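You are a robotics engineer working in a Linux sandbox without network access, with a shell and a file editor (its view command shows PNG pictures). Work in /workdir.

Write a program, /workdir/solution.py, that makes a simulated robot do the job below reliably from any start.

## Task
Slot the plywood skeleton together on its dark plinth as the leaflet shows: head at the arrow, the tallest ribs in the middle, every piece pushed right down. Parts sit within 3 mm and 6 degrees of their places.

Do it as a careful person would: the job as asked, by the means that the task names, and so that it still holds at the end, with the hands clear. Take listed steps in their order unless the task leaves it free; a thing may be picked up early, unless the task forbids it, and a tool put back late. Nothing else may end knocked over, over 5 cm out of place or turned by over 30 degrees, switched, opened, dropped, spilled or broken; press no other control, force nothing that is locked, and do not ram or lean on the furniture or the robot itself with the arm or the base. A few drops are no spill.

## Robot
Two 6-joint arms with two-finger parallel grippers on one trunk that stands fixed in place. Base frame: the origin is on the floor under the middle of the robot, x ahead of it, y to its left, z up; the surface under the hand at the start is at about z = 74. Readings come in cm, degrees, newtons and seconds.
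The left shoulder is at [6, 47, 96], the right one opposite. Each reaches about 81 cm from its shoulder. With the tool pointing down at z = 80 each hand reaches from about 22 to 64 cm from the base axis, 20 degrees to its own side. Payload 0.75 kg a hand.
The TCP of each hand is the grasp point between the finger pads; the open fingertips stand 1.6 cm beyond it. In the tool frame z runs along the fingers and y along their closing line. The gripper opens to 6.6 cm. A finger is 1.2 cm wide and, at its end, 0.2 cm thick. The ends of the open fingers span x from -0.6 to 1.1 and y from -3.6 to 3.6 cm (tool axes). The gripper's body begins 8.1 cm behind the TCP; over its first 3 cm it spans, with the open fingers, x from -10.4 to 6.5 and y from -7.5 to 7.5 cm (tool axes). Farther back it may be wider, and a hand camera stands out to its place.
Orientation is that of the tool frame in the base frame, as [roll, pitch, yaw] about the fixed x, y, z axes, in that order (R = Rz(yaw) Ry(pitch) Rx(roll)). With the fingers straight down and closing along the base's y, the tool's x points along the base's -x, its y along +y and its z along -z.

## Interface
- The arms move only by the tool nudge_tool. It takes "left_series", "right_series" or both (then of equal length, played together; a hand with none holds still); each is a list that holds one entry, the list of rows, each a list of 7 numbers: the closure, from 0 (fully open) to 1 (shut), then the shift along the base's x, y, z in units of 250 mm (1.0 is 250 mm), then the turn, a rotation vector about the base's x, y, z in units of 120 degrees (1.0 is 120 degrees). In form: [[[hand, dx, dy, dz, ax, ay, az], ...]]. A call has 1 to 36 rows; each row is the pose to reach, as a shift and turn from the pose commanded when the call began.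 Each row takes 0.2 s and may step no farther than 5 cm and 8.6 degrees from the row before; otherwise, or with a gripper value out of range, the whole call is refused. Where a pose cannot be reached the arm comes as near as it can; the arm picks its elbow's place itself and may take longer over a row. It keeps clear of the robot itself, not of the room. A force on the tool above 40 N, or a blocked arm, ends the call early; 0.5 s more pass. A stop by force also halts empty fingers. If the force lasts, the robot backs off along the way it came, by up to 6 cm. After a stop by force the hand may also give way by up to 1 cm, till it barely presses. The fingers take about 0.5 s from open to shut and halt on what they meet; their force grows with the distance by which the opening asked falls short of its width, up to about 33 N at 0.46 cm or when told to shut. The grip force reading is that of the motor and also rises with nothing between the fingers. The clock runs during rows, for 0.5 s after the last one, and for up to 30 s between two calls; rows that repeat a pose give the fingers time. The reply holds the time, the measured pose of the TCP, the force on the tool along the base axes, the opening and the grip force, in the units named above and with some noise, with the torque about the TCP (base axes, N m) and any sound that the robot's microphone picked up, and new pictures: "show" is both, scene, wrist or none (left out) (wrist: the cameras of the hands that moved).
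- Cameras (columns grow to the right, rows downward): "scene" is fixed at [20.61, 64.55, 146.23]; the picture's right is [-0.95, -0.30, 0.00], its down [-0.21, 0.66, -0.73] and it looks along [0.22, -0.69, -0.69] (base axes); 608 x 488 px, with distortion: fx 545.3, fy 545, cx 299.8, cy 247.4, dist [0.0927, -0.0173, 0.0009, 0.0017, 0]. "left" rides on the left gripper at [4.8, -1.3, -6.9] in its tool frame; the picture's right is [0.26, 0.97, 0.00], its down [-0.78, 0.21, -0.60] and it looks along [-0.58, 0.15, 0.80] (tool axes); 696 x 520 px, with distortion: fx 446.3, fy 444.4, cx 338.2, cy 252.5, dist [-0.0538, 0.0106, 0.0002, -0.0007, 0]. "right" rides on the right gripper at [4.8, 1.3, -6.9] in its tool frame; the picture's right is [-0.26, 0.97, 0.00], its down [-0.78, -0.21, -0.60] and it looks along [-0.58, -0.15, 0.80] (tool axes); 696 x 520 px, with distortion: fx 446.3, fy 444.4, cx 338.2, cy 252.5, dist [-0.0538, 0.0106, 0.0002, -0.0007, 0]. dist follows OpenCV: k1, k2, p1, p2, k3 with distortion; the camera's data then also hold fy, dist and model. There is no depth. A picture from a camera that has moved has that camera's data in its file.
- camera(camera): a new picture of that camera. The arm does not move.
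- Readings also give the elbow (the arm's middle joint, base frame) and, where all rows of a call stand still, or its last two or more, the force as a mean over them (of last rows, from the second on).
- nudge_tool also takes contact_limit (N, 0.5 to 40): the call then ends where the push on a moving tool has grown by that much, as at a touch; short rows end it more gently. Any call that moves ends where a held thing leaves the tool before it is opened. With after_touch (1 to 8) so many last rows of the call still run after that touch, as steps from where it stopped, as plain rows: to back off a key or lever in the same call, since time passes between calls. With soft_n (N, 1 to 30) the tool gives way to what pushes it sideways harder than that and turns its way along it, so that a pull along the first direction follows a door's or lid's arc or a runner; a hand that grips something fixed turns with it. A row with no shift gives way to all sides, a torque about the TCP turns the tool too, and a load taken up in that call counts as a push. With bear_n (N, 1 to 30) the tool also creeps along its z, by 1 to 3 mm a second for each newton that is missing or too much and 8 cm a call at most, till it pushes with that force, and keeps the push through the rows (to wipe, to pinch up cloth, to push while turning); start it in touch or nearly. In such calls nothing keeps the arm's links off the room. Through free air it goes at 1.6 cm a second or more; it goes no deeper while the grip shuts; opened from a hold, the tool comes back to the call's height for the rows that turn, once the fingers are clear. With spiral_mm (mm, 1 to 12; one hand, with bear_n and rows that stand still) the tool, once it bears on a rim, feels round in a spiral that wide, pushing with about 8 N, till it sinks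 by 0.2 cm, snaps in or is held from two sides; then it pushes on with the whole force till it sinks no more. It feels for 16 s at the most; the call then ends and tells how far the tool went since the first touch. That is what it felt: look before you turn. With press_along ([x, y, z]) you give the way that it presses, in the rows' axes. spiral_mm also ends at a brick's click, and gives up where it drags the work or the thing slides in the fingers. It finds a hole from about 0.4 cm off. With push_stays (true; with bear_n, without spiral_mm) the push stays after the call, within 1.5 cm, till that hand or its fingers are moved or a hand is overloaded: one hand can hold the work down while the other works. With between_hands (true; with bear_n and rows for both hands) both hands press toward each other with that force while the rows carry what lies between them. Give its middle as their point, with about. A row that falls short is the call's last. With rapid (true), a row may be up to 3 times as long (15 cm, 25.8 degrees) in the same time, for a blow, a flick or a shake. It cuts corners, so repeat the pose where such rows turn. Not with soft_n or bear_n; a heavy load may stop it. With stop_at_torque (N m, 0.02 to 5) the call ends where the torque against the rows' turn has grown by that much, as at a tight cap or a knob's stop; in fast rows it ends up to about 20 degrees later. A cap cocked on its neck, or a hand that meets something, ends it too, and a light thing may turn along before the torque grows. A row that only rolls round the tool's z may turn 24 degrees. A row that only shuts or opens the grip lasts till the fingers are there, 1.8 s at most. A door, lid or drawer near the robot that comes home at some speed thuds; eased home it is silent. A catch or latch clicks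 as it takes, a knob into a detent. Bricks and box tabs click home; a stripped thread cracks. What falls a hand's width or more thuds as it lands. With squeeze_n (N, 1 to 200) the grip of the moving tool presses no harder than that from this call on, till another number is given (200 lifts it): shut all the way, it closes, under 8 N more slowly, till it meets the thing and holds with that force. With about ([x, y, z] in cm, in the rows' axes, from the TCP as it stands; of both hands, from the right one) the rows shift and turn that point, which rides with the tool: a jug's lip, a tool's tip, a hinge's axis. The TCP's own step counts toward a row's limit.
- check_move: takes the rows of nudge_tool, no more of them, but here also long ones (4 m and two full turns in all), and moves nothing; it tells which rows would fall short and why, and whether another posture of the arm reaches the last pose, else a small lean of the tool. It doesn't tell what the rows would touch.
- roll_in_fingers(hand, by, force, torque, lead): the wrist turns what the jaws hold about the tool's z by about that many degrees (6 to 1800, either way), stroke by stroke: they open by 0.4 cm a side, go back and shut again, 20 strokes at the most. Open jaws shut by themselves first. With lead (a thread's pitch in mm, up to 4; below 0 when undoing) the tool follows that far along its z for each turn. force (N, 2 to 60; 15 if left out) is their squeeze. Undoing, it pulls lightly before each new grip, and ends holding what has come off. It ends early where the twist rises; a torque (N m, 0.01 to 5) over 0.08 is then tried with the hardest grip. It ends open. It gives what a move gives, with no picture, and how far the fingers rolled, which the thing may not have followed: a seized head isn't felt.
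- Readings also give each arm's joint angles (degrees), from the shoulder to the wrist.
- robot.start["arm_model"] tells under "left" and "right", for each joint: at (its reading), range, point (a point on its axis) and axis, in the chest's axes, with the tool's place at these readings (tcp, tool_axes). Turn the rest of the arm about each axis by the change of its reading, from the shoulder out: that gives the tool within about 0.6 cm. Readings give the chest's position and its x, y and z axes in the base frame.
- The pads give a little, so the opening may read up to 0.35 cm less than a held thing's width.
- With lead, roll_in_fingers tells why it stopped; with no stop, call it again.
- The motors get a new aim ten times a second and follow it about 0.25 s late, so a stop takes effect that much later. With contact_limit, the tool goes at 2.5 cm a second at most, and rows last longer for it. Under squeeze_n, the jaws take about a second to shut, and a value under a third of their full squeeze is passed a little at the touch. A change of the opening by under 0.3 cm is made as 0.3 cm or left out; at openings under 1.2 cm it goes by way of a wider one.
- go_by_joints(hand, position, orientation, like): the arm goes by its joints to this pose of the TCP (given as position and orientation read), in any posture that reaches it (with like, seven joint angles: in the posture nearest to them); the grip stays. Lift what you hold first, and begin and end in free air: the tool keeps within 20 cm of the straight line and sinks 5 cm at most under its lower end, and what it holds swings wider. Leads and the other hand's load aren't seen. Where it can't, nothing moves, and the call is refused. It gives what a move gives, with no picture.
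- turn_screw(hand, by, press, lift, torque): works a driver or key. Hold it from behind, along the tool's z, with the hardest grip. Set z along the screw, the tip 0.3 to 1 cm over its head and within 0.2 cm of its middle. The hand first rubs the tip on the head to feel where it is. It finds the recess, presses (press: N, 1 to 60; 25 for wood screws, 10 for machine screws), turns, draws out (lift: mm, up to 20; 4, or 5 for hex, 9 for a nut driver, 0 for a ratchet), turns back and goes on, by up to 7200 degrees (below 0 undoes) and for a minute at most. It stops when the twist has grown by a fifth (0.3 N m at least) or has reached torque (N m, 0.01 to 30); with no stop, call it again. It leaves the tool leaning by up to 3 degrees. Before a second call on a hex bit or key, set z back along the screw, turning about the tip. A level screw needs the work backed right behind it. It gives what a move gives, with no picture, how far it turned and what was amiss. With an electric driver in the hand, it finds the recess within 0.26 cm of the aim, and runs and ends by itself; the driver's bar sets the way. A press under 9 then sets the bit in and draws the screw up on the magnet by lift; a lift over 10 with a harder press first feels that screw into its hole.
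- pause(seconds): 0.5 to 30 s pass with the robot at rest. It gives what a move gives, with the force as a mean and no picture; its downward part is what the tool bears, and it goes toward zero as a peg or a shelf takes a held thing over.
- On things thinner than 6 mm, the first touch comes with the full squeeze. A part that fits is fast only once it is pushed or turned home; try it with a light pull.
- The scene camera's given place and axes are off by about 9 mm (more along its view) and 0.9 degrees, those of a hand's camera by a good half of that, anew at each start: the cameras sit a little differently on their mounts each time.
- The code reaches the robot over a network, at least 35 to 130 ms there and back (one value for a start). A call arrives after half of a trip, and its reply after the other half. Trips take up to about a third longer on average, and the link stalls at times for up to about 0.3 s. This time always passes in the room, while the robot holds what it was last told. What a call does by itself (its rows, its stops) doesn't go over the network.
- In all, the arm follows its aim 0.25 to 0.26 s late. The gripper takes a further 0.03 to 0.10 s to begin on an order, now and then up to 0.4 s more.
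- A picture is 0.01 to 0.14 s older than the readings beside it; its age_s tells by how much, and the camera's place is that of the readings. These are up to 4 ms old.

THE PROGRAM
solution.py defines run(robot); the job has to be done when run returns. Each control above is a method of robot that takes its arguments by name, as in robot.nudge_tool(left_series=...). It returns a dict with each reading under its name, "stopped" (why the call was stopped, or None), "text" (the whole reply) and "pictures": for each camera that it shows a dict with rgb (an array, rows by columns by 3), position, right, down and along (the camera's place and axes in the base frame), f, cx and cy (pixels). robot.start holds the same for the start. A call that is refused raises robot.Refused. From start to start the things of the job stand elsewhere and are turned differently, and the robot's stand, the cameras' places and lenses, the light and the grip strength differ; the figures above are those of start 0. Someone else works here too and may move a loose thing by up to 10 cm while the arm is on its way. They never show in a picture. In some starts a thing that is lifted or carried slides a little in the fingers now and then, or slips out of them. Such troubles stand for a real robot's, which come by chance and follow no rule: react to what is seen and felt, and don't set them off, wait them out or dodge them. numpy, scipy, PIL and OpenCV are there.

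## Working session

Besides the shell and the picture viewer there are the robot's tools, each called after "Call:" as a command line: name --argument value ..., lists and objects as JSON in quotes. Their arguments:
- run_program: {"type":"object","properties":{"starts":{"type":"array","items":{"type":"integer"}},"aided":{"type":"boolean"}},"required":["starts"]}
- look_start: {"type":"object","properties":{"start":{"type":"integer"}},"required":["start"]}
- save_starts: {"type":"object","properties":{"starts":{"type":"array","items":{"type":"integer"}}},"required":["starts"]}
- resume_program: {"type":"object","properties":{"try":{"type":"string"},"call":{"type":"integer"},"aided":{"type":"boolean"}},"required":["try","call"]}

Start 0 reads:
time_s: 0.0
left_position: [33.11, 12.75, 105.52]
left_orientation: [179.3, -0.5, 179.9]
left_contact_force: [0.5, 0.4, -0.2]
left_moment: [-0.04, -0.05, 0.02]
left_finger_gap: 6.61
left_grasp_force: 0.1
left_joint angles: [51.7, 16.2, 0.0, 69.4, 0.0, 95.3, 51.6]
left_elbow: [14.7, 36.01, 123.2]
right_position: [33.14, -12.35, 103.73]
right_orientation: [-179.5, -0.6, -179.9]
right_contact_force: [0.0, -0.6, 0.9]
right_moment: [-0.03, -0.01, 0.01]
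right_finger_gap: 6.61
right_grasp_force: 0.0
right_joint angles: [51.9, 16.6, 0.0, 72.2, 0.2, 92.0, 51.7]
right_elbow: [14.8, -35.81, 123.1]
chest position: [-0.01, -0.0, 95.98]
chest axes: [[1.0, -0.0002, 0.0], [0.0002, 1.0, 0.0], [0.0, 0.0, 1.0]]
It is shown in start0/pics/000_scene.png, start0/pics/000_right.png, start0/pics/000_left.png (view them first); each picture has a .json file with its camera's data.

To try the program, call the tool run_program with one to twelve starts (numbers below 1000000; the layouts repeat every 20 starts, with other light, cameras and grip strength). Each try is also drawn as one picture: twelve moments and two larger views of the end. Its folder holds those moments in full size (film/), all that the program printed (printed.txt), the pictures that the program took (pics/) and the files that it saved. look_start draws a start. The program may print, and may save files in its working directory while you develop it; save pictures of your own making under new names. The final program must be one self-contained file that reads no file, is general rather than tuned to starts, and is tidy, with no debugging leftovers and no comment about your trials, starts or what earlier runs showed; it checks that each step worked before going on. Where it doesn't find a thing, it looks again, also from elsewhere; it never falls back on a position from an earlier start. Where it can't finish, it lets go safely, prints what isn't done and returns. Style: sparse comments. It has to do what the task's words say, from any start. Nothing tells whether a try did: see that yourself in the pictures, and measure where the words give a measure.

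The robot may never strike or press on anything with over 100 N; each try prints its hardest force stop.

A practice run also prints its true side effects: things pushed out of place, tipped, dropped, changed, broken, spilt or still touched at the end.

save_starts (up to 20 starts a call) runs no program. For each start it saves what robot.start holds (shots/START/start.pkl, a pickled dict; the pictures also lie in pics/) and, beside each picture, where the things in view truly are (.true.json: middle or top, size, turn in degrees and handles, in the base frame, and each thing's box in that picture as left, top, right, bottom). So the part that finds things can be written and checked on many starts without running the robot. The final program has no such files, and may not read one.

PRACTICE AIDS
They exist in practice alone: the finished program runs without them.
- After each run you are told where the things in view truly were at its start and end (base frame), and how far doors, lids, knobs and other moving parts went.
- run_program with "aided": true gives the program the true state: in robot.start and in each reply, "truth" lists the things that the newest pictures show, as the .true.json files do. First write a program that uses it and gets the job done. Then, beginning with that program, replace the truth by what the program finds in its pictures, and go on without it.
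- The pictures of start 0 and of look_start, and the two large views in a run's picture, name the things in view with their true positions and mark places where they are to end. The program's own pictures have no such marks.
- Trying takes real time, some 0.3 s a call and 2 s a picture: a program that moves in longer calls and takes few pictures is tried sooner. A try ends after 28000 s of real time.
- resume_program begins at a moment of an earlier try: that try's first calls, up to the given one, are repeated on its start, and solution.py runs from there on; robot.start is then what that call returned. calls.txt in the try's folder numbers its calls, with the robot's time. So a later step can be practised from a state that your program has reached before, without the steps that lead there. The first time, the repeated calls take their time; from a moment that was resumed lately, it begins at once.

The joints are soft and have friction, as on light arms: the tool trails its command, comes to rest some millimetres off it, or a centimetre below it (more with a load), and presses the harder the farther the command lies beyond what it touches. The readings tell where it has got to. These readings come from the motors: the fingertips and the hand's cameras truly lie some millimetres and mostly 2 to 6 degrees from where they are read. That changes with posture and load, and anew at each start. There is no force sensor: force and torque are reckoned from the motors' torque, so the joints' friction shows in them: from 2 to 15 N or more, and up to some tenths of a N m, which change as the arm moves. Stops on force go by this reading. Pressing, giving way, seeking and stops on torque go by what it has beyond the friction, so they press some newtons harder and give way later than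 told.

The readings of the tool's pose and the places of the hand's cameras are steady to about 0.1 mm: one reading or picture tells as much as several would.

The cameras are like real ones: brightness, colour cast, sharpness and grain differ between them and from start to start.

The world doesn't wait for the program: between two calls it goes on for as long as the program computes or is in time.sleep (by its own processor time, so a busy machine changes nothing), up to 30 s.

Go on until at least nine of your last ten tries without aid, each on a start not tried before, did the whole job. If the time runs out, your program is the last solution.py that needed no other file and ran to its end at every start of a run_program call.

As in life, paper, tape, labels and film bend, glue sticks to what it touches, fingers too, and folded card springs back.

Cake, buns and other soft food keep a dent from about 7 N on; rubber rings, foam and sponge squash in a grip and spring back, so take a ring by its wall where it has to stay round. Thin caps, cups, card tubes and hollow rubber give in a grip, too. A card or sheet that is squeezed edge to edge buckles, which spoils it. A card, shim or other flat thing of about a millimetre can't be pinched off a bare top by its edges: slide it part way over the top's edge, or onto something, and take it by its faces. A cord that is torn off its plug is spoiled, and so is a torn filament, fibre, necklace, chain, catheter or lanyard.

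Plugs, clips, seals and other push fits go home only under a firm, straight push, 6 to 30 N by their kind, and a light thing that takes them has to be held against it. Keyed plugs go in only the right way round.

```bash
cd /workdir; ls -laR . | head -60; cat start0/pics/*.json; nproc; free -g; python3 -c "import cv2, scipy, numpy; print(cv2.__version__, scipy.__version__, numpy.__version__)"; python3 --version
```

```text
.:
total 16
drwxr-xr-x  4 agent agent 4096 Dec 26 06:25 .
drwxr-xr-x 22 root  root  4096 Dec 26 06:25 ..
drwxr-xr-x  2 agent agent 4096 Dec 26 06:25 pics
drwxr-xr-x  3 agent agent 4096 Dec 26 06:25 start0

./pics:
total 8
drwxr-xr-x 2 agent agent 4096 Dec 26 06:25 .
drwxr-xr-x 4 agent agent 4096 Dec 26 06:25 ..

./start0:
total 12
drwxr-xr-x 3 agent agent 4096 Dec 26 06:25 .
drwxr-xr-x 4 agent agent 4096 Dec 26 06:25 ..
drwxr-xr-x 2 agent agent 4096 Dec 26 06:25 pics

./start0/pics:
total 1496
drwxr-xr-x 2 agent agent   4096 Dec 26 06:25 .
drwxr-xr-x 3 agent agent   4096 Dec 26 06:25 ..
-rw-r--r-- 1 agent agent    275 Jan  1  1970 000_left.json
-rw-r--r-- 1 agent agent 542928 Jan  1  1970 000_left.png
-rw-r--r-- 1 agent agent    275 Jan  1  1970 000_right.json
-rw-r--r-- 1 agent agent 483803 Jan  1  1970 000_right.png
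-rw-r--r-- 1 agent agent    274 Jan  1  1970 000_scene.json
-rw-r--r-- 1 agent agent 478589 Jan  1  1970 000_scene.png
{"position": [28.47, 11.34, 112.47], "right": [-0.2548, 0.9669, 0.0141], "down": [0.7798, 0.1968, 0.5942], "along": [0.5717, 0.1624, -0.8041], "f": 446.3, "cx": 338.2, "cy": 252.5, "fy": 444.4, "dist": [-0.0538, 0.0106, 0.0002, -0.0007, 0], "model": "radial", "age_s": 0.111}{"position": [28.42, -11.03, 110.68], "right": [0.2539, 0.9672, -0.0093], "down": [0.7813, -0.1995, 0.5913], "along": [0.57, -0.1574, -0.8063], "f": 446.3, "cx": 338.2, "cy": 252.5, "fy": 444.4, "dist": [-0.0538, 0.0106, 0.0002, -0.0007, 0], "model": "radial", "age_s": 0.13}{"position": [20.61, 64.55, 146.23], "right": [-0.9544, -0.2986, 0.0], "down": [-0.2052, 0.656, -0.7263], "along": [0.2168, -0.6932, -0.6874], "f": 545.3, "cx": 299.8, "cy": 247.4, "fy": 545.0, "dist": [0.0927, -0.0173, 0.0009, 0.0017, 0], "model": "radial", "age_s": 0.107}2
               total        used        free      shared  buff/cache   available
Mem:               3           0           3           0           0           3
Swap:              0           0           0
4.12.0 1.16.1 2.3.5
Python 3.13.15
```

View /workdir/start0/pics/000_scene.png

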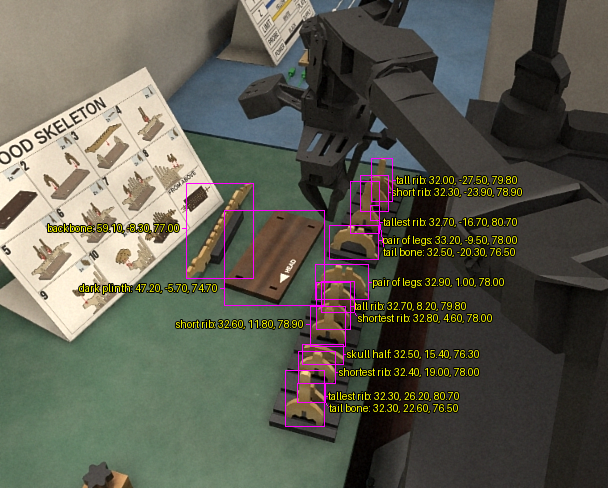

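View /workdir/start0/pics/000_right.png

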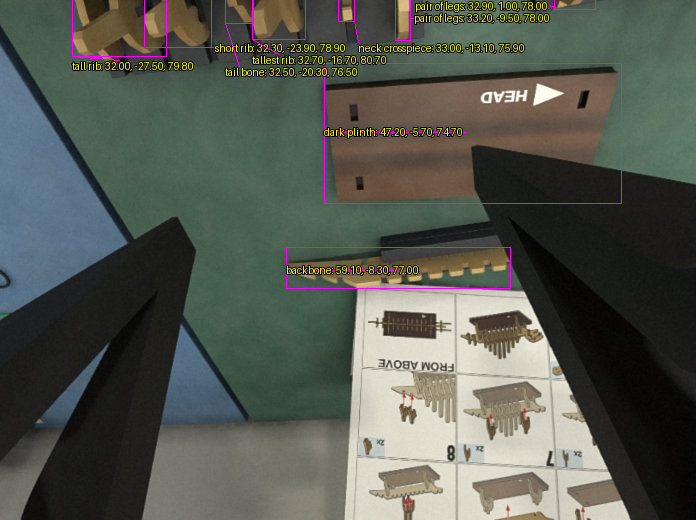

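View /workdir/start0/pics/000_left.png

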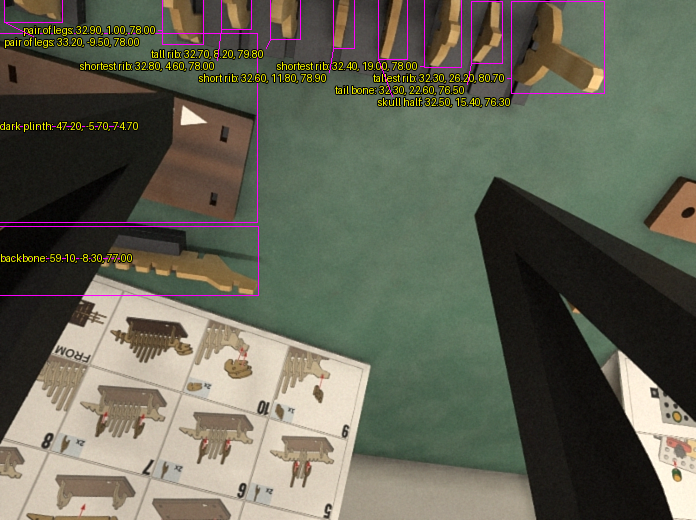

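Call:
save_starts --starts '[0,1,2,3,4,5,6,7,8,9,10,11,12,13,14,15,16,17,18,19]'

```text
shots/0: start.pkl, pics/000_scene.true.json, pics/000_right.true.json, pics/000_left.true.json
shots/1: start.pkl, pics/000_scene.true.json, pics/000_right.true.json, pics/000_left.true.json
shots/2: start.pkl, pics/000_scene.true.json, pics/000_right.true.json, pics/000_left.true.json
shots/3: start.pkl, pics/000_scene.true.json, pics/000_right.true.json, pics/000_left.true.json
shots/4: start.pkl, pics/000_scene.true.json, pics/000_right.true.json, pics/000_left.true.json
shots/5: start.pkl, pics/000_scene.true.json, pics/000_right.true.json, pics/000_left.true.json
shots/6: start.pkl, pics/000_scene.true.json, pics/000_right.true.json, pics/000_left.true.json
shots/7: start.pkl, pics/000_scene.true.json, pics/000_right.true.json, pics/000_left.true.json
shots/8: start.pkl, pics/000_scene.true.json, pics/000_right.true.json, pics/000_left.true.json
shots/9: start.pkl, pics/000_scene.true.json, pics/000_right.true.json, pics/000_left.true.json
shots/10: start.pkl, pics/000_scene.true.json, pics/000_right.true.json, pics/000_left.true.json
shots/11: start.pkl, pics/000_scene.true.json, pics/000_right.true.json, pics/000_left.true.json
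shots/12: start.pkl, pics/000_scene.true.json, pics/000_right.true.json, pics/000_left.true.json
shots/13: start.pkl, pics/000_scene.true.json, pics/000_right.true.json, pics/000_left.true.json
shots/14: start.pkl, pics/000_scene.true.json, pics/000_right.true.json, pics/000_left.true.json
shots/15: start.pkl, pics/000_scene.true.json, pics/000_right.true.json, pics/000_left.true.json
shots/16: start.pkl, pics/000_scene.true.json, pics/000_right.true.json, pics/000_left.true.json
shots/17: start.pkl, pics/000_scene.true.json, pics/000_right.true.json, pics/000_left.true.json
shots/18: start.pkl, pics/000_scene.true.json, pics/000_right.true.json, pics/000_left.true.json
shots/19: start.pkl, pics/000_scene.true.json, pics/000_right.true.json, pics/000_left.true.json
```

```bash
cd /workdir; ls -la shots/0 shots/0/pics; cat shots/0/pics/000_scene.true.json; echo; python3 -c "
import pickle
s=pickle.load(open('shots/0/start.pkl','rb'))
for k,v in s.items():
    if k=='pictures':
        for c,p in v.items(): print(c,{a:(b.shape if hasattr(b,'shape') and a=='rgb' else b) for a,b in p.items()})
    else: print(k,':',v)
"
```

```text
shots/0:
total 3008
drwxr-xr-x  3 agent agent    4096 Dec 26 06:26 .
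drwxr-xr-x 22 agent agent    4096 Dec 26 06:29 ..
drwxr-xr-x  2 agent agent    4096 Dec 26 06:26 pics
-rw-r--r--  1 agent agent 3066616 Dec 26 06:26 start.pkl

shots/0/pics:
total 1540
drwxr-xr-x 2 agent agent   4096 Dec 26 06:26 .
drwxr-xr-x 3 agent agent   4096 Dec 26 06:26 ..
-rw-r--r-- 1 agent agent    275 Jan  1  1970 000_left.json
-rw-r--r-- 1 agent agent 559037 Jan  1  1970 000_left.png
-rw-r--r-- 1 agent agent   2454 Jan  1  1970 000_left.true.json
-rw-r--r-- 1 agent agent    275 Jan  1  1970 000_right.json
-rw-r--r-- 1 agent agent 497208 Jan  1  1970 000_right.png
-rw-r--r-- 1 agent agent   2403 Jan  1  1970 000_right.true.json
-rw-r--r-- 1 agent agent    274 Jan  1  1970 000_scene.json
-rw-r--r-- 1 agent agent 482514 Jan  1  1970 000_scene.png
-rw-r--r-- 1 agent agent   2587 Jan  1  1970 000_scene.true.json
{"time_s": 0.0, "things": [{"name": "dark plinth", "centre": [47.2, -5.7, 74.7], "size": [22.4, 10.8, 1.4], "yaw": -96.0, "tilt": 0, "foot_top_z": [74.0, 75.4], "box": [224, 210, 324, 305]}, {"name": "pair of legs", "centre": [32.9, 1.0, 78.0], "size": [0.6, 9.4, 7.1], "yaw": -89.0, "tilt": 0, "foot_top_z": [74.5, 81.6], "box": [315, 264, 368, 299]}, {"name": "pair of legs", "centre": [33.2, -9.5, 78.0], "size": [0.6, 9.4, 7.1], "yaw": -94.0, "tilt": 0, "foot_top_z": [74.5, 81.6], "box": [329, 225, 378, 259]}, {"name": "backbone", "centre": [59.1, -8.3, 77.0], "size": [33.2, 0.6, 5.5], "yaw": -88.0, "tilt": 0, "foot_top_z": [74.3, 79.8], "box": [186, 183, 253, 278]}, {"name": "shortest rib", "centre": [32.4, 19.0, 78.0], "size": [0.6, 5.6, 7.0], "yaw": -89.0, "tilt": 0, "foot_top_z": [74.5, 81.5], "box": [298, 351, 335, 383]}, {"name": "short rib", "centre": [32.3, -23.9, 78.9], "size": [0.6, 5.6, 8.8], "yaw": -94.0, "tilt": 0, "foot_top_z": [74.5, 83.3], "box":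 [360, 175, 388, 211]}, {"name": "tall rib", "centre": [32.7, 8.2, 79.8], "size": [0.6, 5.6, 10.6], "yaw": -89.0, "tilt": 0, "foot_top_z": [74.5, 85.1], "box": [316, 282, 350, 329]}, {"name": "tallest rib", "centre": [32.3, 26.2, 80.7], "size": [0.6, 5.6, 12.4], "yaw": -89.0, "tilt": 0, "foot_top_z": [74.5, 86.9], "box": [285, 370, 324, 426]}, {"name": "tallest rib", "centre": [32.7, -16.7, 80.7], "size": [0.6, 5.6, 12.4], "yaw": -94.0, "tilt": 0, "foot_top_z": [74.5, 86.9], "box": [350, 181, 379, 233]}, {"name": "tall rib", "centre": [32.0, -27.5, 79.8], "size": [0.6, 5.6, 10.6], "yaw": -94.0, "tilt": 0, "foot_top_z": [74.5, 85.1], "box": [371, 158, 392, 201]}, {"name": "short rib", "centre": [32.6, 11.8, 78.9], "size": [0.6, 5.6, 8.8], "yaw": -89.0, "tilt": 0, "foot_top_z": [74.5, 83.3], "box": [310, 306, 345, 346]}, {"name": "shortest rib", "centre": [32.8, 4.6, 78.0], "size": [0.6, 5.6, 7.0], "yaw": -89.0, "tilt": 0, "foot_top_z": [74.5, 81.5], "box": [321, 281, 354, 312]}, {"name": "tail bone", "centre": [32.3, 22.6, 76.5], "size": [0.6, 4.2, 4.1], "yaw": -89.0, "tilt": 0, "foot_top_z": [74.5, 78.6], "box": [297, 383, 325, 402]}, {"name": "tail bone", "centre": [32.5, -20.3, 76.5], "size": [0.6, 4.2, 4.1], "yaw": -94.0, "tilt": 0, "foot_top_z": [74.5, 78.6], "box": [370, 205, 379, 220]}, {"name": "neck crosspiece", "centre": [33.0, -13.1, 75.9], "size": [0.6, 5.0, 2.8], "yaw": -94.0, "tilt": 0, "foot_top_z": [74.5, 77.3]}, {"name": "skull half", "centre": [32.5, 15.4, 76.3], "size": [6.5, 0.6, 3.6], "yaw": 1.0, "tilt": 0, "foot_top_z": [74.5, 78.1], "box": [302, 344, 343, 364]}]}
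stopped : None
text : time_s: 0.0
left_position: [33.11, 12.75, 105.52]
left_orientation: [179.3, -0.5, 179.9]
left_contact_force: [0.5, 0.4, -0.2]
left_moment: [-0.04, -0.05, 0.02]
left_finger_gap: 6.61
left_grasp_force: 0.1
left_joint angles: [51.7, 16.2, 0.0, 69.4, 0.0, 95.3, 51.6]
left_elbow: [14.7, 36.01, 123.2]
right_position: [33.14, -12.35, 103.73]
right_orientation: [-179.5, -0.6, -179.9]
right_contact_force: [0.0, -0.6, 0.9]
right_moment: [-0.03, -0.01, 0.01]
right_finger_gap: 6.61
right_grasp_force: 0.0
right_joint angles: [51.9, 16.6, 0.0, 72.2, 0.2, 92.0, 51.7]
right_elbow: [14.8, -35.81, 123.1]
chest position: [-0.01, -0.0, 95.98]
chest axes: [[1.0, -0.0002, 0.0], [0.0002, 1.0, 0.0], [0.0, 0.0, 1.0]]
time_s : 0.0
left_position : [33.11, 12.75, 105.52]
left_orientation : [179.3, -0.5, 179.9]
left_contact_force : [0.5, 0.4, -0.2]
left_moment : [-0.04, -0.05, 0.02]
left_finger_gap : 6.61
left_grasp_force : 0.1
left_joint angles : [51.7, 16.2, 0.0, 69.4, 0.0, 95.3, 51.6]
left_elbow : [14.7, 36.01, 123.2]
right_position : [33.14, -12.35, 103.73]
right_orientation : [-179.5, -0.6, -179.9]
right_contact_force : [0.0, -0.6, 0.9]
right_moment : [-0.03, -0.01, 0.01]
right_finger_gap : 6.61
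right_grasp_force : 0.0
right_joint angles : [51.9, 16.6, 0.0, 72.2, 0.2, 92.0, 51.7]
right_elbow : [14.8, -35.81, 123.1]
chest position : [-0.01, -0.0, 95.98]
chest axes : [[1.0, -0.0002, 0.0], [0.0002, 1.0, 0.0], [0.0, 0.0, 1.0]]
scene {'position': array([ 20.61,  64.55, 146.23]), 'right': array([-0.9544, -0.2986,  0.    ]), 'down': array([-0.2052,  0.656 , -0.7263]), 'along': array([ 0.2168, -0.6932, -0.6874]), 'f': 545.3, 'cx': 299.8, 'cy': 247.4, 'fy': 545.0, 'dist': array([ 0.0927, -0.0173,  0.0009,  0.0017,  0.    ]), 'model': 'radial', 'age_s': 0.107, 'rgb': (488, 608, 3)}
right {'position': array([ 28.42, -11.03, 110.68]), 'right': array([ 0.2539,  0.9672, -0.0093]), 'down': array([ 0.7813, -0.1995,  0.5913]), 'along': array([ 0.57  , -0.1574, -0.8063]), 'f': 446.3, 'cx': 338.2, 'cy': 252.5, 'fy': 444.4, 'dist': array([-0.0538,  0.0106,  0.0002, -0.0007,  0.    ]), 'model': 'radial', 'age_s': 0.13, 'rgb': (520, 696, 3)}
left {'position': array([ 28.47,  11.34, 112.47]), 'right': array([-0.2548,  0.9669,  0.0141]), 'down': array([0.7798, 0.1968, 0.5942]), 'along': array([ 0.5717,  0.1624, -0.8041]), 'f': 446.3, 'cx': 338.2, 'cy': 252.5, 'fy': 444.4, 'dist': array([-0.0538,  0.0106,  0.0002, -0.0007,  0.    ]), 'model': 'radial', 'age_s': 0.111, 'rgb': (520, 696, 3)}
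arm_model : {'left': {'at': [51.67, 16.16, 0.0, 69.39, -0.04, 95.31, 51.56], 'range': [[-175.0, 175.0], [-104.0, 70.0], [0.0, 0.0], [2.0, 178.0], [-175.0, 175.0], [-105.0, 126.0], [-175.0, 175.0]], 'point': [[6.0, 47.0, -4.81], [6.0, 47.0, 0.0], [6.0, 47.0, 0.0], [14.73, 35.96, 27.16], [27.09, 20.32, 28.71], [33.28, 12.5, 29.49], [33.19, 12.63, 19.02]], 'axis': [[0.0, 0.0, -1.0], [0.7844, 0.6202, 0.0], [0.0, 0.0, 0.0], [0.7844, 0.6202, 0.0], [-0.6184, 0.782, -0.0777], [0.7844, 0.6203, 0.0006], [0.0087, -0.0121, 0.9999]], 'slides': [False, False, False, False, False, False, False], 'tcp': [33.11, 12.75, 9.52], 'tool_axes': [[-1.0, 0.001, 0.008], [0.0011, 0.9999, 0.0121], [-0.008, 0.0121, -0.9999]]}, 'right': {'at': [51.86, 16.58, 0.0, 72.19, 0.21, 91.99, 51.71], 'range': [[-175.0, 175.0], [-104.0, 70.0], [0.0, 0.0], [2.0, 178.0], [-175.0, 175.0], [-105.0, 126.0], [-175.0, 175.0]], 'point': [[6.0, -47.0, -4.81], [6.0, -47.0, 0.0], [6.0, -47.0, 0.0], [14.81, -35.78, 27.05], [27.16, -20.05, 27.48], [33.34, -12.19, 27.7], [33.22, -12.28, 17.23]], 'axis': [[0.0, 0.0, 1.0], [-0.7865, 0.6176, 0.0], [0.0, 0.0, 0.0], [-0.7865, 0.6176, 0.0], [0.6175, 0.7863, 0.0215], [-0.7865, 0.6176, 0.0036], [-0.011, -0.0082, -0.9999]], 'slides': [False, False, False, False, False, False, False], 'tcp': [33.12, -12.36, 7.73], 'tool_axes': [[-0.9999, -0.0018, 0.0102], [-0.0019, 1.0, -0.0082], [-0.0102, -0.0082, -0.9999]]}}
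```

```bash
cd /workdir; python3 -c "
import json,glob
for s in range(20):
    T={}
    for c in ['scene','left','right']:
        for t in json.load(open(f'shots/{s}/pics/000_{c}.true.json'))['things']:
            T[(t['name'],tuple(t['centre']))]=t
    print('--- start',s,len(T))
    for k,t in sorted(T.items(),key=lambda kv:(kv[1]['centre'][0]>40,kv[1]['centre'][1])):
        print('  ',t['name'].ljust(16),t['centre'],t['size'],t['yaw'],t['tilt'],t['foot_top_z'], {a:b for a,b in t.items() if a not in ('name','centre','size','yaw','tilt','foot_top_z','box')} or '')
" | head -200
```

```text
--- start 0 16
   tall rib         [32.0, -27.5, 79.8] [0.6, 5.6, 10.6] -94.0 0 [74.5, 85.1] 
   short rib        [32.3, -23.9, 78.9] [0.6, 5.6, 8.8] -94.0 0 [74.5, 83.3] 
   tail bone        [32.5, -20.3, 76.5] [0.6, 4.2, 4.1] -94.0 0 [74.5, 78.6] 
   tallest rib      [32.7, -16.7, 80.7] [0.6, 5.6, 12.4] -94.0 0 [74.5, 86.9] 
   neck crosspiece  [33.0, -13.1, 75.9] [0.6, 5.0, 2.8] -94.0 0 [74.5, 77.3] 
   pair of legs     [33.2, -9.5, 78.0] [0.6, 9.4, 7.1] -94.0 0 [74.5, 81.6] 
   pair of legs     [32.9, 1.0, 78.0] [0.6, 9.4, 7.1] -89.0 0 [74.5, 81.6] 
   shortest rib     [32.8, 4.6, 78.0] [0.6, 5.6, 7.0] -89.0 0 [74.5, 81.5] 
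   tall rib         [32.7, 8.2, 79.8] [0.6, 5.6, 10.6] -89.0 0 [74.5, 85.1] 
   short rib        [32.6, 11.8, 78.9] [0.6, 5.6, 8.8] -89.0 0 [74.5, 83.3] 
   skull half       [32.5, 15.4, 76.3] [6.5, 0.6, 3.6] 1.0 0 [74.5, 78.1] 
   shortest rib     [32.4, 19.0, 78.0] [0.6, 5.6, 7.0] -89.0 0 [74.5, 81.5] 
   tail bone        [32.3, 22.6, 76.5] [0.6, 4.2, 4.1] -89.0 0 [74.5, 78.6] 
   tallest rib      [32.3, 26.2, 80.7] [0.6, 5.6, 12.4] -89.0 0 [74.5, 86.9] 
   backbone         [59.1, -8.3, 77.0] [33.2, 0.6, 5.5] -88.0 0 [74.3, 79.8] 
   dark plinth      [47.2, -5.7, 74.7] [22.4, 10.8, 1.4] -96.0 0 [74.0, 75.4] 
--- start 1 16
   tall rib         [28.3, -31.0, 79.8] [0.6, 5.6, 10.6] -90.0 0 [74.5, 85.1] 
   short rib        [28.4, -27.4, 78.9] [0.6, 5.6, 8.8] -90.0 0 [74.5, 83.3] 
   tail bone        [28.4, -23.8, 76.5] [0.6, 4.2, 4.1] -90.0 0 [74.5, 78.6] 
   tallest rib      [28.4, -20.2, 80.7] [0.6, 5.6, 12.4] -90.0 0 [74.5, 86.9] 
   neck crosspiece  [28.4, -16.6, 75.9] [0.6, 5.0, 2.8] -90.0 0 [74.5, 77.3] 
   pair of legs     [28.4, -13.0, 78.0] [0.6, 9.4, 7.1] -90.0 0 [74.5, 81.6] 
   pair of legs     [27.5, -5.7, 78.0] [0.6, 9.4, 7.1] -92.0 0 [74.5, 81.6] 
   shortest rib     [27.6, -2.1, 78.0] [0.6, 5.6, 7.0] -92.0 0 [74.5, 81.5] 
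   tall rib         [27.7, 1.5, 79.8] [0.6, 5.6, 10.6] -92.0 0 [74.5, 85.1] 
   short rib        [27.8, 5.1, 78.9] [0.6, 5.6, 8.8] -92.0 0 [74.5, 83.3] 
   skull half       [27.9, 8.7, 76.3] [6.5, 0.6, 3.6] -2.0 0 [74.5, 78.1] 
   shortest rib     [28.0, 12.3, 78.0] [0.6, 5.6, 7.0] -92.0 0 [74.5, 81.5] 
   tail bone        [28.1, 15.9, 76.5] [0.6, 4.2, 4.1] -92.0 0 [74.5, 78.6] 
   tallest rib      [28.2, 19.5, 80.7] [0.6, 5.6, 12.4] -92.0 0 [74.5, 86.9] 
   dark plinth      [42.8, -9.0, 74.7] [22.4, 10.8, 1.4] -87.0 0 [74.0, 75.4] 
   backbone         [53.8, -4.4, 77.0] [33.2, 0.6, 5.5] -95.0 0 [74.3, 79.8] 
--- start 2 16
   tall rib         [38.8, -30.2, 79.8] [0.6, 5.6, 10.6] -86.0 0 [74.5, 85.1] 
   short rib        [38.6, -26.6, 78.9] [0.6, 5.6, 8.8] -86.0 0 [74.5, 83.3] 
   tail bone        [38.4, -23.0, 76.5] [0.6, 4.2, 4.1] -86.0 0 [74.5, 78.6] 
   tallest rib      [38.1, -19.4, 80.7] [0.6, 5.6, 12.4] -86.0 0 [74.5, 86.9] 
   neck crosspiece  [37.9, -15.8, 75.9] [0.6, 5.0, 2.8] -86.0 0 [74.5, 77.3] 
   pair of legs     [37.6, -12.2, 78.0] [0.6, 9.4, 7.1] -86.0 0 [74.5, 81.6] 
   pair of legs     [36.8, -6.5, 78.0] [0.6, 9.4, 7.1] -90.0 0 [74.5, 81.6] 
   shortest rib     [36.8, -2.9, 78.0] [0.6, 5.6, 7.0] -90.0 0 [74.5, 81.5] 
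   tall rib         [36.8, 0.7, 79.8] [0.6, 5.6, 10.6] -90.0 0 [74.5, 85.1] 
   short rib        [36.8, 4.3, 78.9] [0.6, 5.6, 8.8] -90.0 0 [74.5, 83.3] 
   skull half       [36.8, 7.9, 76.3] [6.5, 0.6, 3.6] 0.0 0 [74.5, 78.1] 
   shortest rib     [36.8, 11.5, 78.0] [0.6, 5.6, 7.0] -90.0 0 [74.5, 81.5] 
   tail bone        [36.8, 15.1, 76.5] [0.6, 4.2, 4.1] -90.0 0 [74.5, 78.6] 
   tallest rib      [36.8, 18.7, 80.7] [0.6, 5.6, 12.4] -90.0 0 [74.5, 86.9] 
   backbone         [63.2, -8.5, 77.0] [33.2, 0.6, 5.5] -83.0 0 [74.3, 79.8] 
   dark plinth      [51.9, -4.1, 74.7] [22.4, 10.8, 1.4] -89.0 0 [74.0, 75.4] 
--- start 3 16
   tall rib         [26.4, -21.1, 79.8] [0.6, 5.6, 10.6] -90.0 0 [74.5, 85.1] 
   short rib        [26.4, -17.5, 78.9] [0.6, 5.6, 8.8] -90.0 0 [74.5, 83.3] 
   tail bone        [26.4, -13.9, 76.5] [0.6, 4.2, 4.1] -90.0 0 [74.5, 78.6] 
   tallest rib      [26.4, -10.3, 80.7] [0.6, 5.6, 12.4] -90.0 0 [74.5, 86.9] 
   neck crosspiece  [26.5, -6.7, 75.9] [0.6, 5.0, 2.8] -90.0 0 [74.5, 77.3] 
   pair of legs     [26.5, -3.1, 78.0] [0.6, 9.4, 7.1] -90.0 0 [74.5, 81.6] 
   pair of legs     [28.4, 14.2, 78.0] [0.6, 9.4, 7.1] -88.0 0 [74.5, 81.6] 
   shortest rib     [28.2, 17.8, 78.0] [0.6, 5.6, 7.0] -88.0 0 [74.5, 81.5] 
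   tall rib         [28.1, 21.4, 79.8] [0.6, 5.6, 10.6] -88.0 0 [74.5, 85.1] 
   short rib        [28.0, 25.0, 78.9] [0.6, 5.6, 8.8] -88.0 0 [74.5, 83.3] 
   skull half       [27.8, 28.6, 76.3] [6.5, 0.6, 3.6] 2.0 0 [74.5, 78.1] 
   shortest rib     [27.7, 32.2, 78.0] [0.6, 5.6, 7.0] -88.0 0 [74.5, 81.5] 
   tail bone        [27.6, 35.8, 76.5] [0.6, 4.2, 4.1] -88.0 0 [74.5, 78.6] 
   tallest rib      [27.4, 39.4, 80.7] [0.6, 5.6, 12.4] -88.0 0 [74.5, 86.9] 
   dark plinth      [41.6, 5.8, 74.7] [22.4, 10.8, 1.4] -86.0 0 [74.0, 75.4] 
   backbone         [58.0, 7.8, 77.0] [33.2, 0.6, 5.5] -99.0 0 [74.3, 79.8] 
--- start 4 16
   tall rib         [34.6, -15.3, 79.8] [0.6, 5.6, 10.6] -87.0 0 [74.5, 85.1] 
   short rib        [34.3, -11.7, 78.9] [0.6, 5.6, 8.8] -87.0 0 [74.5, 83.3] 
   tail bone        [34.1, -8.1, 76.5] [0.6, 4.2, 4.1] -87.0 0 [74.5, 78.6] 
   tallest rib      [33.9, -4.5, 80.7] [0.6, 5.6, 12.4] -87.0 0 [74.5, 86.9] 
   neck crosspiece  [33.7, -0.9, 75.9] [0.6, 5.0, 2.8] -87.0 0 [74.5, 77.3] 
   pair of legs     [33.5, 2.7, 78.0] [0.6, 9.4, 7.1] -87.0 0 [74.5, 81.6] 
   pair of legs     [34.0, 19.0, 78.0] [0.6, 9.4, 7.1] -92.0 0 [74.5, 81.6] 
   shortest rib     [34.1, 22.6, 78.0] [0.6, 5.6, 7.0] -92.0 0 [74.5, 81.5] 
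   tall rib         [34.2, 26.1, 79.8] [0.6, 5.6, 10.6] -92.0 0 [74.5, 85.1] 
   short rib        [34.4, 29.7, 78.9] [0.6, 5.6, 8.8] -92.0 0 [74.5, 83.3] 
   skull half       [34.4, 33.3, 76.3] [6.5, 0.6, 3.6] -2.0 0 [74.5, 78.1] 
   shortest rib     [34.6, 36.9, 78.0] [0.6, 5.6, 7.0] -92.0 0 [74.5, 81.5] 
   tail bone        [34.8, 40.5, 76.5] [0.6, 4.2, 4.1] -92.0 0 [74.5, 78.6] 
   tallest rib      [34.9, 44.1, 80.7] [0.6, 5.6, 12.4] -92.0 0 [74.5, 86.9] 
   backbone         [58.8, 7.8, 77.0] [33.2, 0.6, 5.5] -90.0 0 [74.3, 79.8] 
   dark plinth      [48.8, 11.8, 74.7] [22.4, 10.8, 1.4] -94.0 0 [74.0, 75.4] 
--- start 5 16
   tall rib         [26.8, -24.4, 79.8] [0.6, 5.6, 10.6] -95.0 0 [74.5, 85.1] 
   short rib        [27.1, -20.8, 78.9] [0.6, 5.6, 8.8] -95.0 0 [74.5, 83.3] 
   tail bone        [27.4, -17.2, 76.5] [0.6, 4.2, 4.1] -95.0 0 [74.5, 78.6] 
   tallest rib      [27.8, -13.6, 80.7] [0.6, 5.6, 12.4] -95.0 0 [74.5, 86.9] 
   neck crosspiece  [28.1, -10.0, 75.9] [0.6, 5.0, 2.8] -95.0 0 [74.5, 77.3] 
   pair of legs     [28.4, -6.4, 78.0] [0.6, 9.4, 7.1] -95.0 0 [74.5, 81.6] 
   skull half       [39.1, 25.4, 76.3] [6.5, 0.6, 3.6] 20.0 0 [74.5, 78.1] 
   shortest rib     [37.9, 28.8, 78.0] [0.6, 5.6, 7.0] -70.0 0 [74.5, 81.5] 
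   tail bone        [36.7, 32.2, 76.5] [0.6, 4.2, 4.1] -70.0 0 [74.5, 78.6] 
   tallest rib      [35.5, 35.6, 80.7] [0.6, 5.6, 12.4] -70.0 0 [74.5, 86.9] 
   dark plinth      [43.5, -4.3, 74.7] [22.4, 10.8, 1.4] -87.0 0 [74.0, 75.4] 
   backbone         [55.5, -0.1, 77.0] [33.2, 0.6, 5.5] -88.0 0 [74.3, 79.8] 
   pair of legs     [44.1, 11.9, 78.0] [0.6, 9.4, 7.1] -70.0 0 [74.5, 81.6] 
   shortest rib     [42.8, 15.3, 78.0] [0.6, 5.6, 7.0] -70.0 0 [74.5, 81.5] 
   tall rib         [41.6, 18.7, 79.8] [0.6, 5.6, 10.6] -70.0 0 [74.5, 85.1] 
   short rib        [40.4, 22.1, 78.9] [0.6, 5.6, 8.8] -70.0 0 [74.5, 83.3] 
--- start 6 16
   tall rib         [31.9, -27.5, 79.8] [0.6, 5.6, 10.6] -94.0 0 [74.5, 85.1] 
   short rib        [32.2, -23.9, 78.9] [0.6, 5.6, 8.8] -94.0 0 [74.5, 83.3] 
   tail bone        [32.4, -20.3, 76.5] [0.6, 4.2, 4.1] -94.0 0 [74.5, 78.6] 
   tallest rib      [32.7, -16.7, 80.7] [0.6, 5.6, 12.4] -94.0 0 [74.5, 86.9] 
   neck crosspiece  [32.9, -13.1, 75.9] [0.6, 5.0, 2.8] -94.0 0 [74.5, 77.3] 
   pair of legs     [33.2, -9.5, 78.0] [0.6, 9.4, 7.1] -94.0 0 [74.5, 81.6] 
   pair of legs     [33.5, 0.4, 78.0] [0.6, 9.4, 7.1] -95.0 0 [74.5, 81.6] 
   shortest rib     [33.7, 3.9, 78.0] [0.6, 5.6, 7.0] -95.0 0 [74.5, 81.5] 
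   tall rib         [34.0, 7.5, 79.8] [0.6, 5.6, 10.6] -95.0 0 [74.5, 85.1] 
   short rib        [34.3, 11.1, 78.9] [0.6, 5.6, 8.8] -95.0 0 [74.5, 83.3] 
   skull half       [34.6, 14.7, 76.3] [6.5, 0.6, 3.6] -5.0 0 [74.5, 78.1] 
   shortest rib     [34.9, 18.3, 78.0] [0.6, 5.6, 7.0] -95.0 0 [74.5, 81.5] 
   tail bone        [35.2, 21.9, 76.5] [0.6, 4.2, 4.1] -95.0 0 [74.5, 78.6] 
   tallest rib      [35.5, 25.5, 80.7] [0.6, 5.6, 12.4] -95.0 0 [74.5, 86.9] 
   dark plinth      [48.3, -4.2, 74.7] [22.4, 10.8, 1.4] -85.0 0 [74.0, 75.4] 
   backbone         [59.2, -3.1, 77.0] [33.2, 0.6, 5.5] -84.0 0 [74.3, 79.8] 
--- start 7 16
   tall rib         [26.5, -21.0, 79.8] [0.6, 5.6, 10.6] -93.0 0 [74.5, 85.1] 
   short rib        [26.7, -17.4, 78.9] [0.6, 5.6, 8.8] -93.0 0 [74.5, 83.3] 
   tail bone        [26.9, -13.8, 76.5] [0.6, 4.2, 4.1] -93.0 0 [74.5, 78.6] 
   tallest rib      [27.0, -10.2, 80.7] [0.6, 5.6, 12.4] -93.0 0 [74.5, 86.9] 
   neck crosspiece  [27.2, -6.6, 75.9] [0.6, 5.0, 2.8] -93.0 0 [74.5, 77.3] 
   pair of legs     [27.4, -3.0, 78.0] [0.6, 9.4, 7.1] -93.0 0 [74.5, 81.6] 
   pair of legs     [28.3, 11.6, 78.0] [0.6, 9.4, 7.1] -90.0 0 [74.5, 81.6] 
   shortest rib     [28.4, 15.2, 78.0] [0.6, 5.6, 7.0] -90.0 0 [74.5, 81.5] 
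   tall rib         [28.4, 18.8, 79.8] [0.6, 5.6, 10.6] -90.0 0 [74.5, 85.1] 
   short rib        [28.4, 22.4, 78.9] [0.6, 5.6, 8.8] -90.0 0 [74.5, 83.3] 
   skull half       [28.4, 26.0, 76.3] [6.5, 0.6, 3.6] 0.0 0 [74.5, 78.1] 
   shortest rib     [28.5, 29.6, 78.0] [0.6, 5.6, 7.0] -90.0 0 [74.5, 81.5] 
   tail bone        [28.5, 33.2, 76.5] [0.6, 4.2, 4.1] -90.0 0 [74.5, 78.6] 
   tallest rib      [28.5, 36.8, 80.7] [0.6, 5.6, 12.4] -90.0 0 [74.5, 86.9] 
   dark plinth      [42.2, 5.4, 74.7] [22.4, 10.8, 1.4] -97.0 0 [74.0, 75.4] 
   backbone         [55.4, 12.6, 77.0] [33.2, 0.6, 5.5] -104.0 0 [74.3, 79.8] 
--- start 8 16
   tall rib         [28.4, -14.1, 79.8] [0.6, 5.6, 10.6] -85.0 0 [74.5, 85.1] 
   short rib        [28.1, -10.5, 78.9] [0.6, 5.6, 8.8] -85.0 0 [74.5, 83.3] 
   tail bone        [27.8, -7.0, 76.5] [0.6, 4.2, 4.1] -85.0 0 [74.5, 78.6] 
   tallest rib      [27.5, -3.4, 80.7] [0.6, 5.6, 12.4] -85.0 0 [74.5, 86.9] 
   neck crosspiece  [27.2, 0.2, 75.9] [0.6, 5.0, 2.8] -85.0 0 [74.5, 77.3] 
   pair of legs     [27.0, 3.8, 78.0] [0.6, 9.4, 7.1] -85.0 0 [74.5, 81.6] 
   pair of legs     [26.5, 12.1, 78.0] [0.6, 9.4, 7.1] -93.0 0 [74.5, 81.6] 
   shortest rib     [26.7, 15.7, 78.0] [0.6, 5.6, 7.0] -93.0 0 [74.5, 81.5] 
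   tall rib         [26.9, 19.3, 79.8] [0.6, 5.6, 10.6] -93.0 0 [74.5, 85.1] 
   short rib        [27.1, 22.8, 78.9] [0.6, 5.6, 8.8] -93.0 0 [74.5, 83.3] 
   skull half       [27.2, 26.4, 76.3] [6.5, 0.6, 3.6] -3.0 0 [74.5, 78.1] 
   shortest rib     [27.5, 30.0, 78.0] [0.6, 5.6, 7.0] -93.0 0 [74.5, 81.5] 
   tail bone        [27.6, 33.6, 76.5] [0.6, 4.2, 4.1] -93.0 0 [74.5, 78.6] 
   tallest rib      [27.8, 37.2, 80.7] [0.6, 5.6, 12.4] -93.0 0 [74.5, 86.9] 
   backbone         [56.4, 4.8, 77.0] [33.2, 0.6, 5.5] -87.0 0 [74.3, 79.8] 
   dark plinth      [43.3, 5.8, 74.7] [22.4, 10.8, 1.4] -97.0 0 [74.0, 75.4] 
--- start 9 16
   tall rib         [31.6, -27.8, 79.8] [0.6, 5.6, 10.6] -91.0 0 [74.5, 85.1] 
   short rib        [31.7, -24.2, 78.9] [0.6, 5.6, 8.8] -91.0 0 [74.5, 83.3] 
   tail bone        [31.7, -20.6, 76.5] [0.6, 4.2, 4.1] -91.0 0 [74.5, 78.6] 
   tallest rib      [31.8, -17.0, 80.7] [0.6, 5.6, 12.4] -91.0 0 [74.5, 86.9] 
   neck crosspiece  [31.9, -13.4, 75.9] [0.6, 5.0, 2.8] -91.0 0 [74.5, 77.3] 
   pair of legs     [32.0, -9.8, 78.0] [0.6, 9.4, 7.1] -91.0 0 [74.5, 81.6] 
   pair of legs     [33.4, -2.1, 78.0] [0.6, 9.4, 7.1] -91.0 0 [74.5, 81.6] 
   shortest rib     [33.5, 1.5, 78.0] [0.6, 5.6, 7.0] -91.0 0 [74.5, 81.5] 
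   tall rib         [33.6, 5.1, 79.8] [0.6, 5.6, 10.6] -91.0 0 [74.5, 85.1] 
   short rib        [33.7, 8.7, 78.9] [0.6, 5.6, 8.8] -91.0 0 [74.5, 83.3] 
   skull half       [33.7, 12.3, 76.3] [6.5, 0.6, 3.6] -1.0 0 [74.5, 78.1] 
   shortest rib     [33.9, 15.9, 78.0] [0.6, 5.6, 7.0] -91.0 0 [74.5, 81.5] 
   tail bone        [34.0, 19.5, 76.5] [0.6, 4.2, 4.1] -91.0 0 [74.5, 78.6] 
   tallest rib      [34.0, 23.1, 80.7] [0.6, 5.6, 12.4] -91.0 0 [74.5, 86.9] 
   dark plinth      [47.5, -13.7, 74.7] [22.4, 10.8, 1.4] -99.0 0 [74.0, 75.4] 
   backbone         [58.8, -12.2, 77.0] [33.2, 0.6, 5.5] -90.0 0 [74.3, 79.8] 
--- start 10 16
   tall rib         [34.4, -38.5, 79.8] [0.6, 5.6, 10.6] -92.0 0 [74.5, 85.1] 
   short rib        [34.5, -34.9, 78.9] [0.6, 5.6, 8.8] -92.0 0 [74.5, 83.3] 
   tail bone        [34.6, -31.3, 76.5] [0.6, 4.2, 4.1] -92.0 0 [74.5, 78.6] 
   tallest rib      [34.7, -27.7, 80.7] [0.6, 5.6, 12.4] -92.0 0 [74.5, 86.9] 
   neck crosspiece  [34.8, -24.1, 75.9] [0.6, 5.0, 2.8] -92.0 0 [74.5, 77.3] 
   pair of legs     [34.9, -20.5, 78.0] [0.6, 9.4, 7.1] -92.0 0 [74.5, 81.6] 
   pair of legs     [32.4, -8.4, 78.0] [0.6, 9.4, 7.1] -94.0 0 [74.5, 81.6] 
   shortest rib     [32.7, -4.8, 78.0] [0.6, 5.6, 7.0] -94.0 0 [74.5, 81.5] 
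   tall rib         [32.9, -1.2, 79.8] [0.6, 5.6, 10.6] -94.0 0 [74.5, 85.1] 
   short rib        [33.2, 2.4, 78.9] [0.6, 5.6, 8.8] -94.0 0 [74.5, 83.3] 
   skull half       [33.4, 6.0, 76.3] [6.5, 0.6, 3.6] -4.0 0 [74.5, 78.1] 
   shortest rib     [33.7, 9.6, 78.0] [0.6, 5.6, 7.0] -94.0 0 [74.5, 81.5] 
   tail bone        [33.9, 13.2, 76.5] [0.6, 4.2, 4.1] -94.0 0 [74.5, 78.6] 
   tallest rib      [34.1, 16.8, 80.7] [0.6, 5.6, 12.4] -94.0 0 [74.5, 86.9] 
   backbone         [60.0, -12.3, 77.0] [33.2, 0.6, 5.5] -93.0 0 [74.3, 79.8] 
   dark plinth      [48.8, -6.3, 74.7] [22.4, 10.8, 1.4] -95.0 0 [74.0, 75.4] 
--- start 11 16
   tall rib         [32.2, -30.0, 79.8] [0.6, 5.6, 10.6] -98.0 0 [74.5, 85.1] 
   short rib        [32.7, -26.5, 78.9] [0.6, 5.6, 8.8] -98.0 0 [74.5, 83.3] 
   tail bone        [33.2, -22.9, 76.5] [0.6, 4.2, 4.1] -98.0 0 [74.5, 78.6] 
   tallest rib      [33.7, -19.3, 80.7] [0.6, 5.6, 12.4] -98.0 0 [74.5, 86.9] 
   neck crosspiece  [34.2, -15.8, 75.9] [0.6, 5.0, 2.8] -98.0 0 [74.5, 77.3] 
   pair of legs     [34.7, -12.2, 78.0] [0.6, 9.4, 7.1] -98.0 0 [74.5, 81.6] 
   pair of legs     [32.9, -5.4, 78.0] [0.6, 9.4, 7.1] -89.0 0 [74.5, 81.6] 
   shortest rib     [32.8, -1.8, 78.0] [0.6, 5.6, 7.0] -89.0 0 [74.5, 81.5] 
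   tall rib         [32.7, 1.8, 79.8] [0.6, 5.6, 10.6] -89.0 0 [74.5, 85.1] 
   short rib        [32.6, 5.4, 78.9] [0.6, 5.6, 8.8] -89.0 0 [74.5, 83.3] 
   skull half       [32.5, 9.0, 76.3] [6.5, 0.6, 3.6] 1.0 0 [74.5, 78.1] 
   shortest rib     [32.5, 12.6, 78.0] [0.6, 5.6, 7.0] -89.0 0 [74.5, 81.5] Traceback (most recent call last):
  File "<string>", line 10, in <module>
    print('  ',t['name'].ljust(16),t['centre'],t['size'],t['yaw'],t['tilt'],t['foot_top_z'], {a:b for a,b in t.items() if a not in ('name','centre','size','yaw','tilt','foot_top_z','box')} or '')
    ~~~~~^^^^^^^^^^^^^^^^^^^^^^^^^^^^^^^^^^^^^^^^^^^^^^^^^^^^^^^^^^^^^^^^^^^^^^^^^^^^^^^^^^^^^^^^^^^^^^^^^^^^^^^^^^^^^^^^^^^^^^^^^^^^^^^^^^^^^^^^^^^^^^^^^^^^^^^^^^^^^^^^^^^^^^^^^^^^^^^^^^^^^^^^^^
BrokenPipeError: [Errno 32] Broken pipe
```

```bash
cd /workdir; mkdir -p tmp; python3 -c "
from PIL import Image
for k in range(0,20,6):
    W=Image.new('RGB',(608*3,488*2))
    for i in range(6):
        if k+i<20: W.paste(Image.open(f'shots/{k+i}/pics/000_scene.png'),(608*(i%3),488*(i//3)))
    W.save(f'tmp/scenes{k}.png')
"
```

```text
(no output)
```

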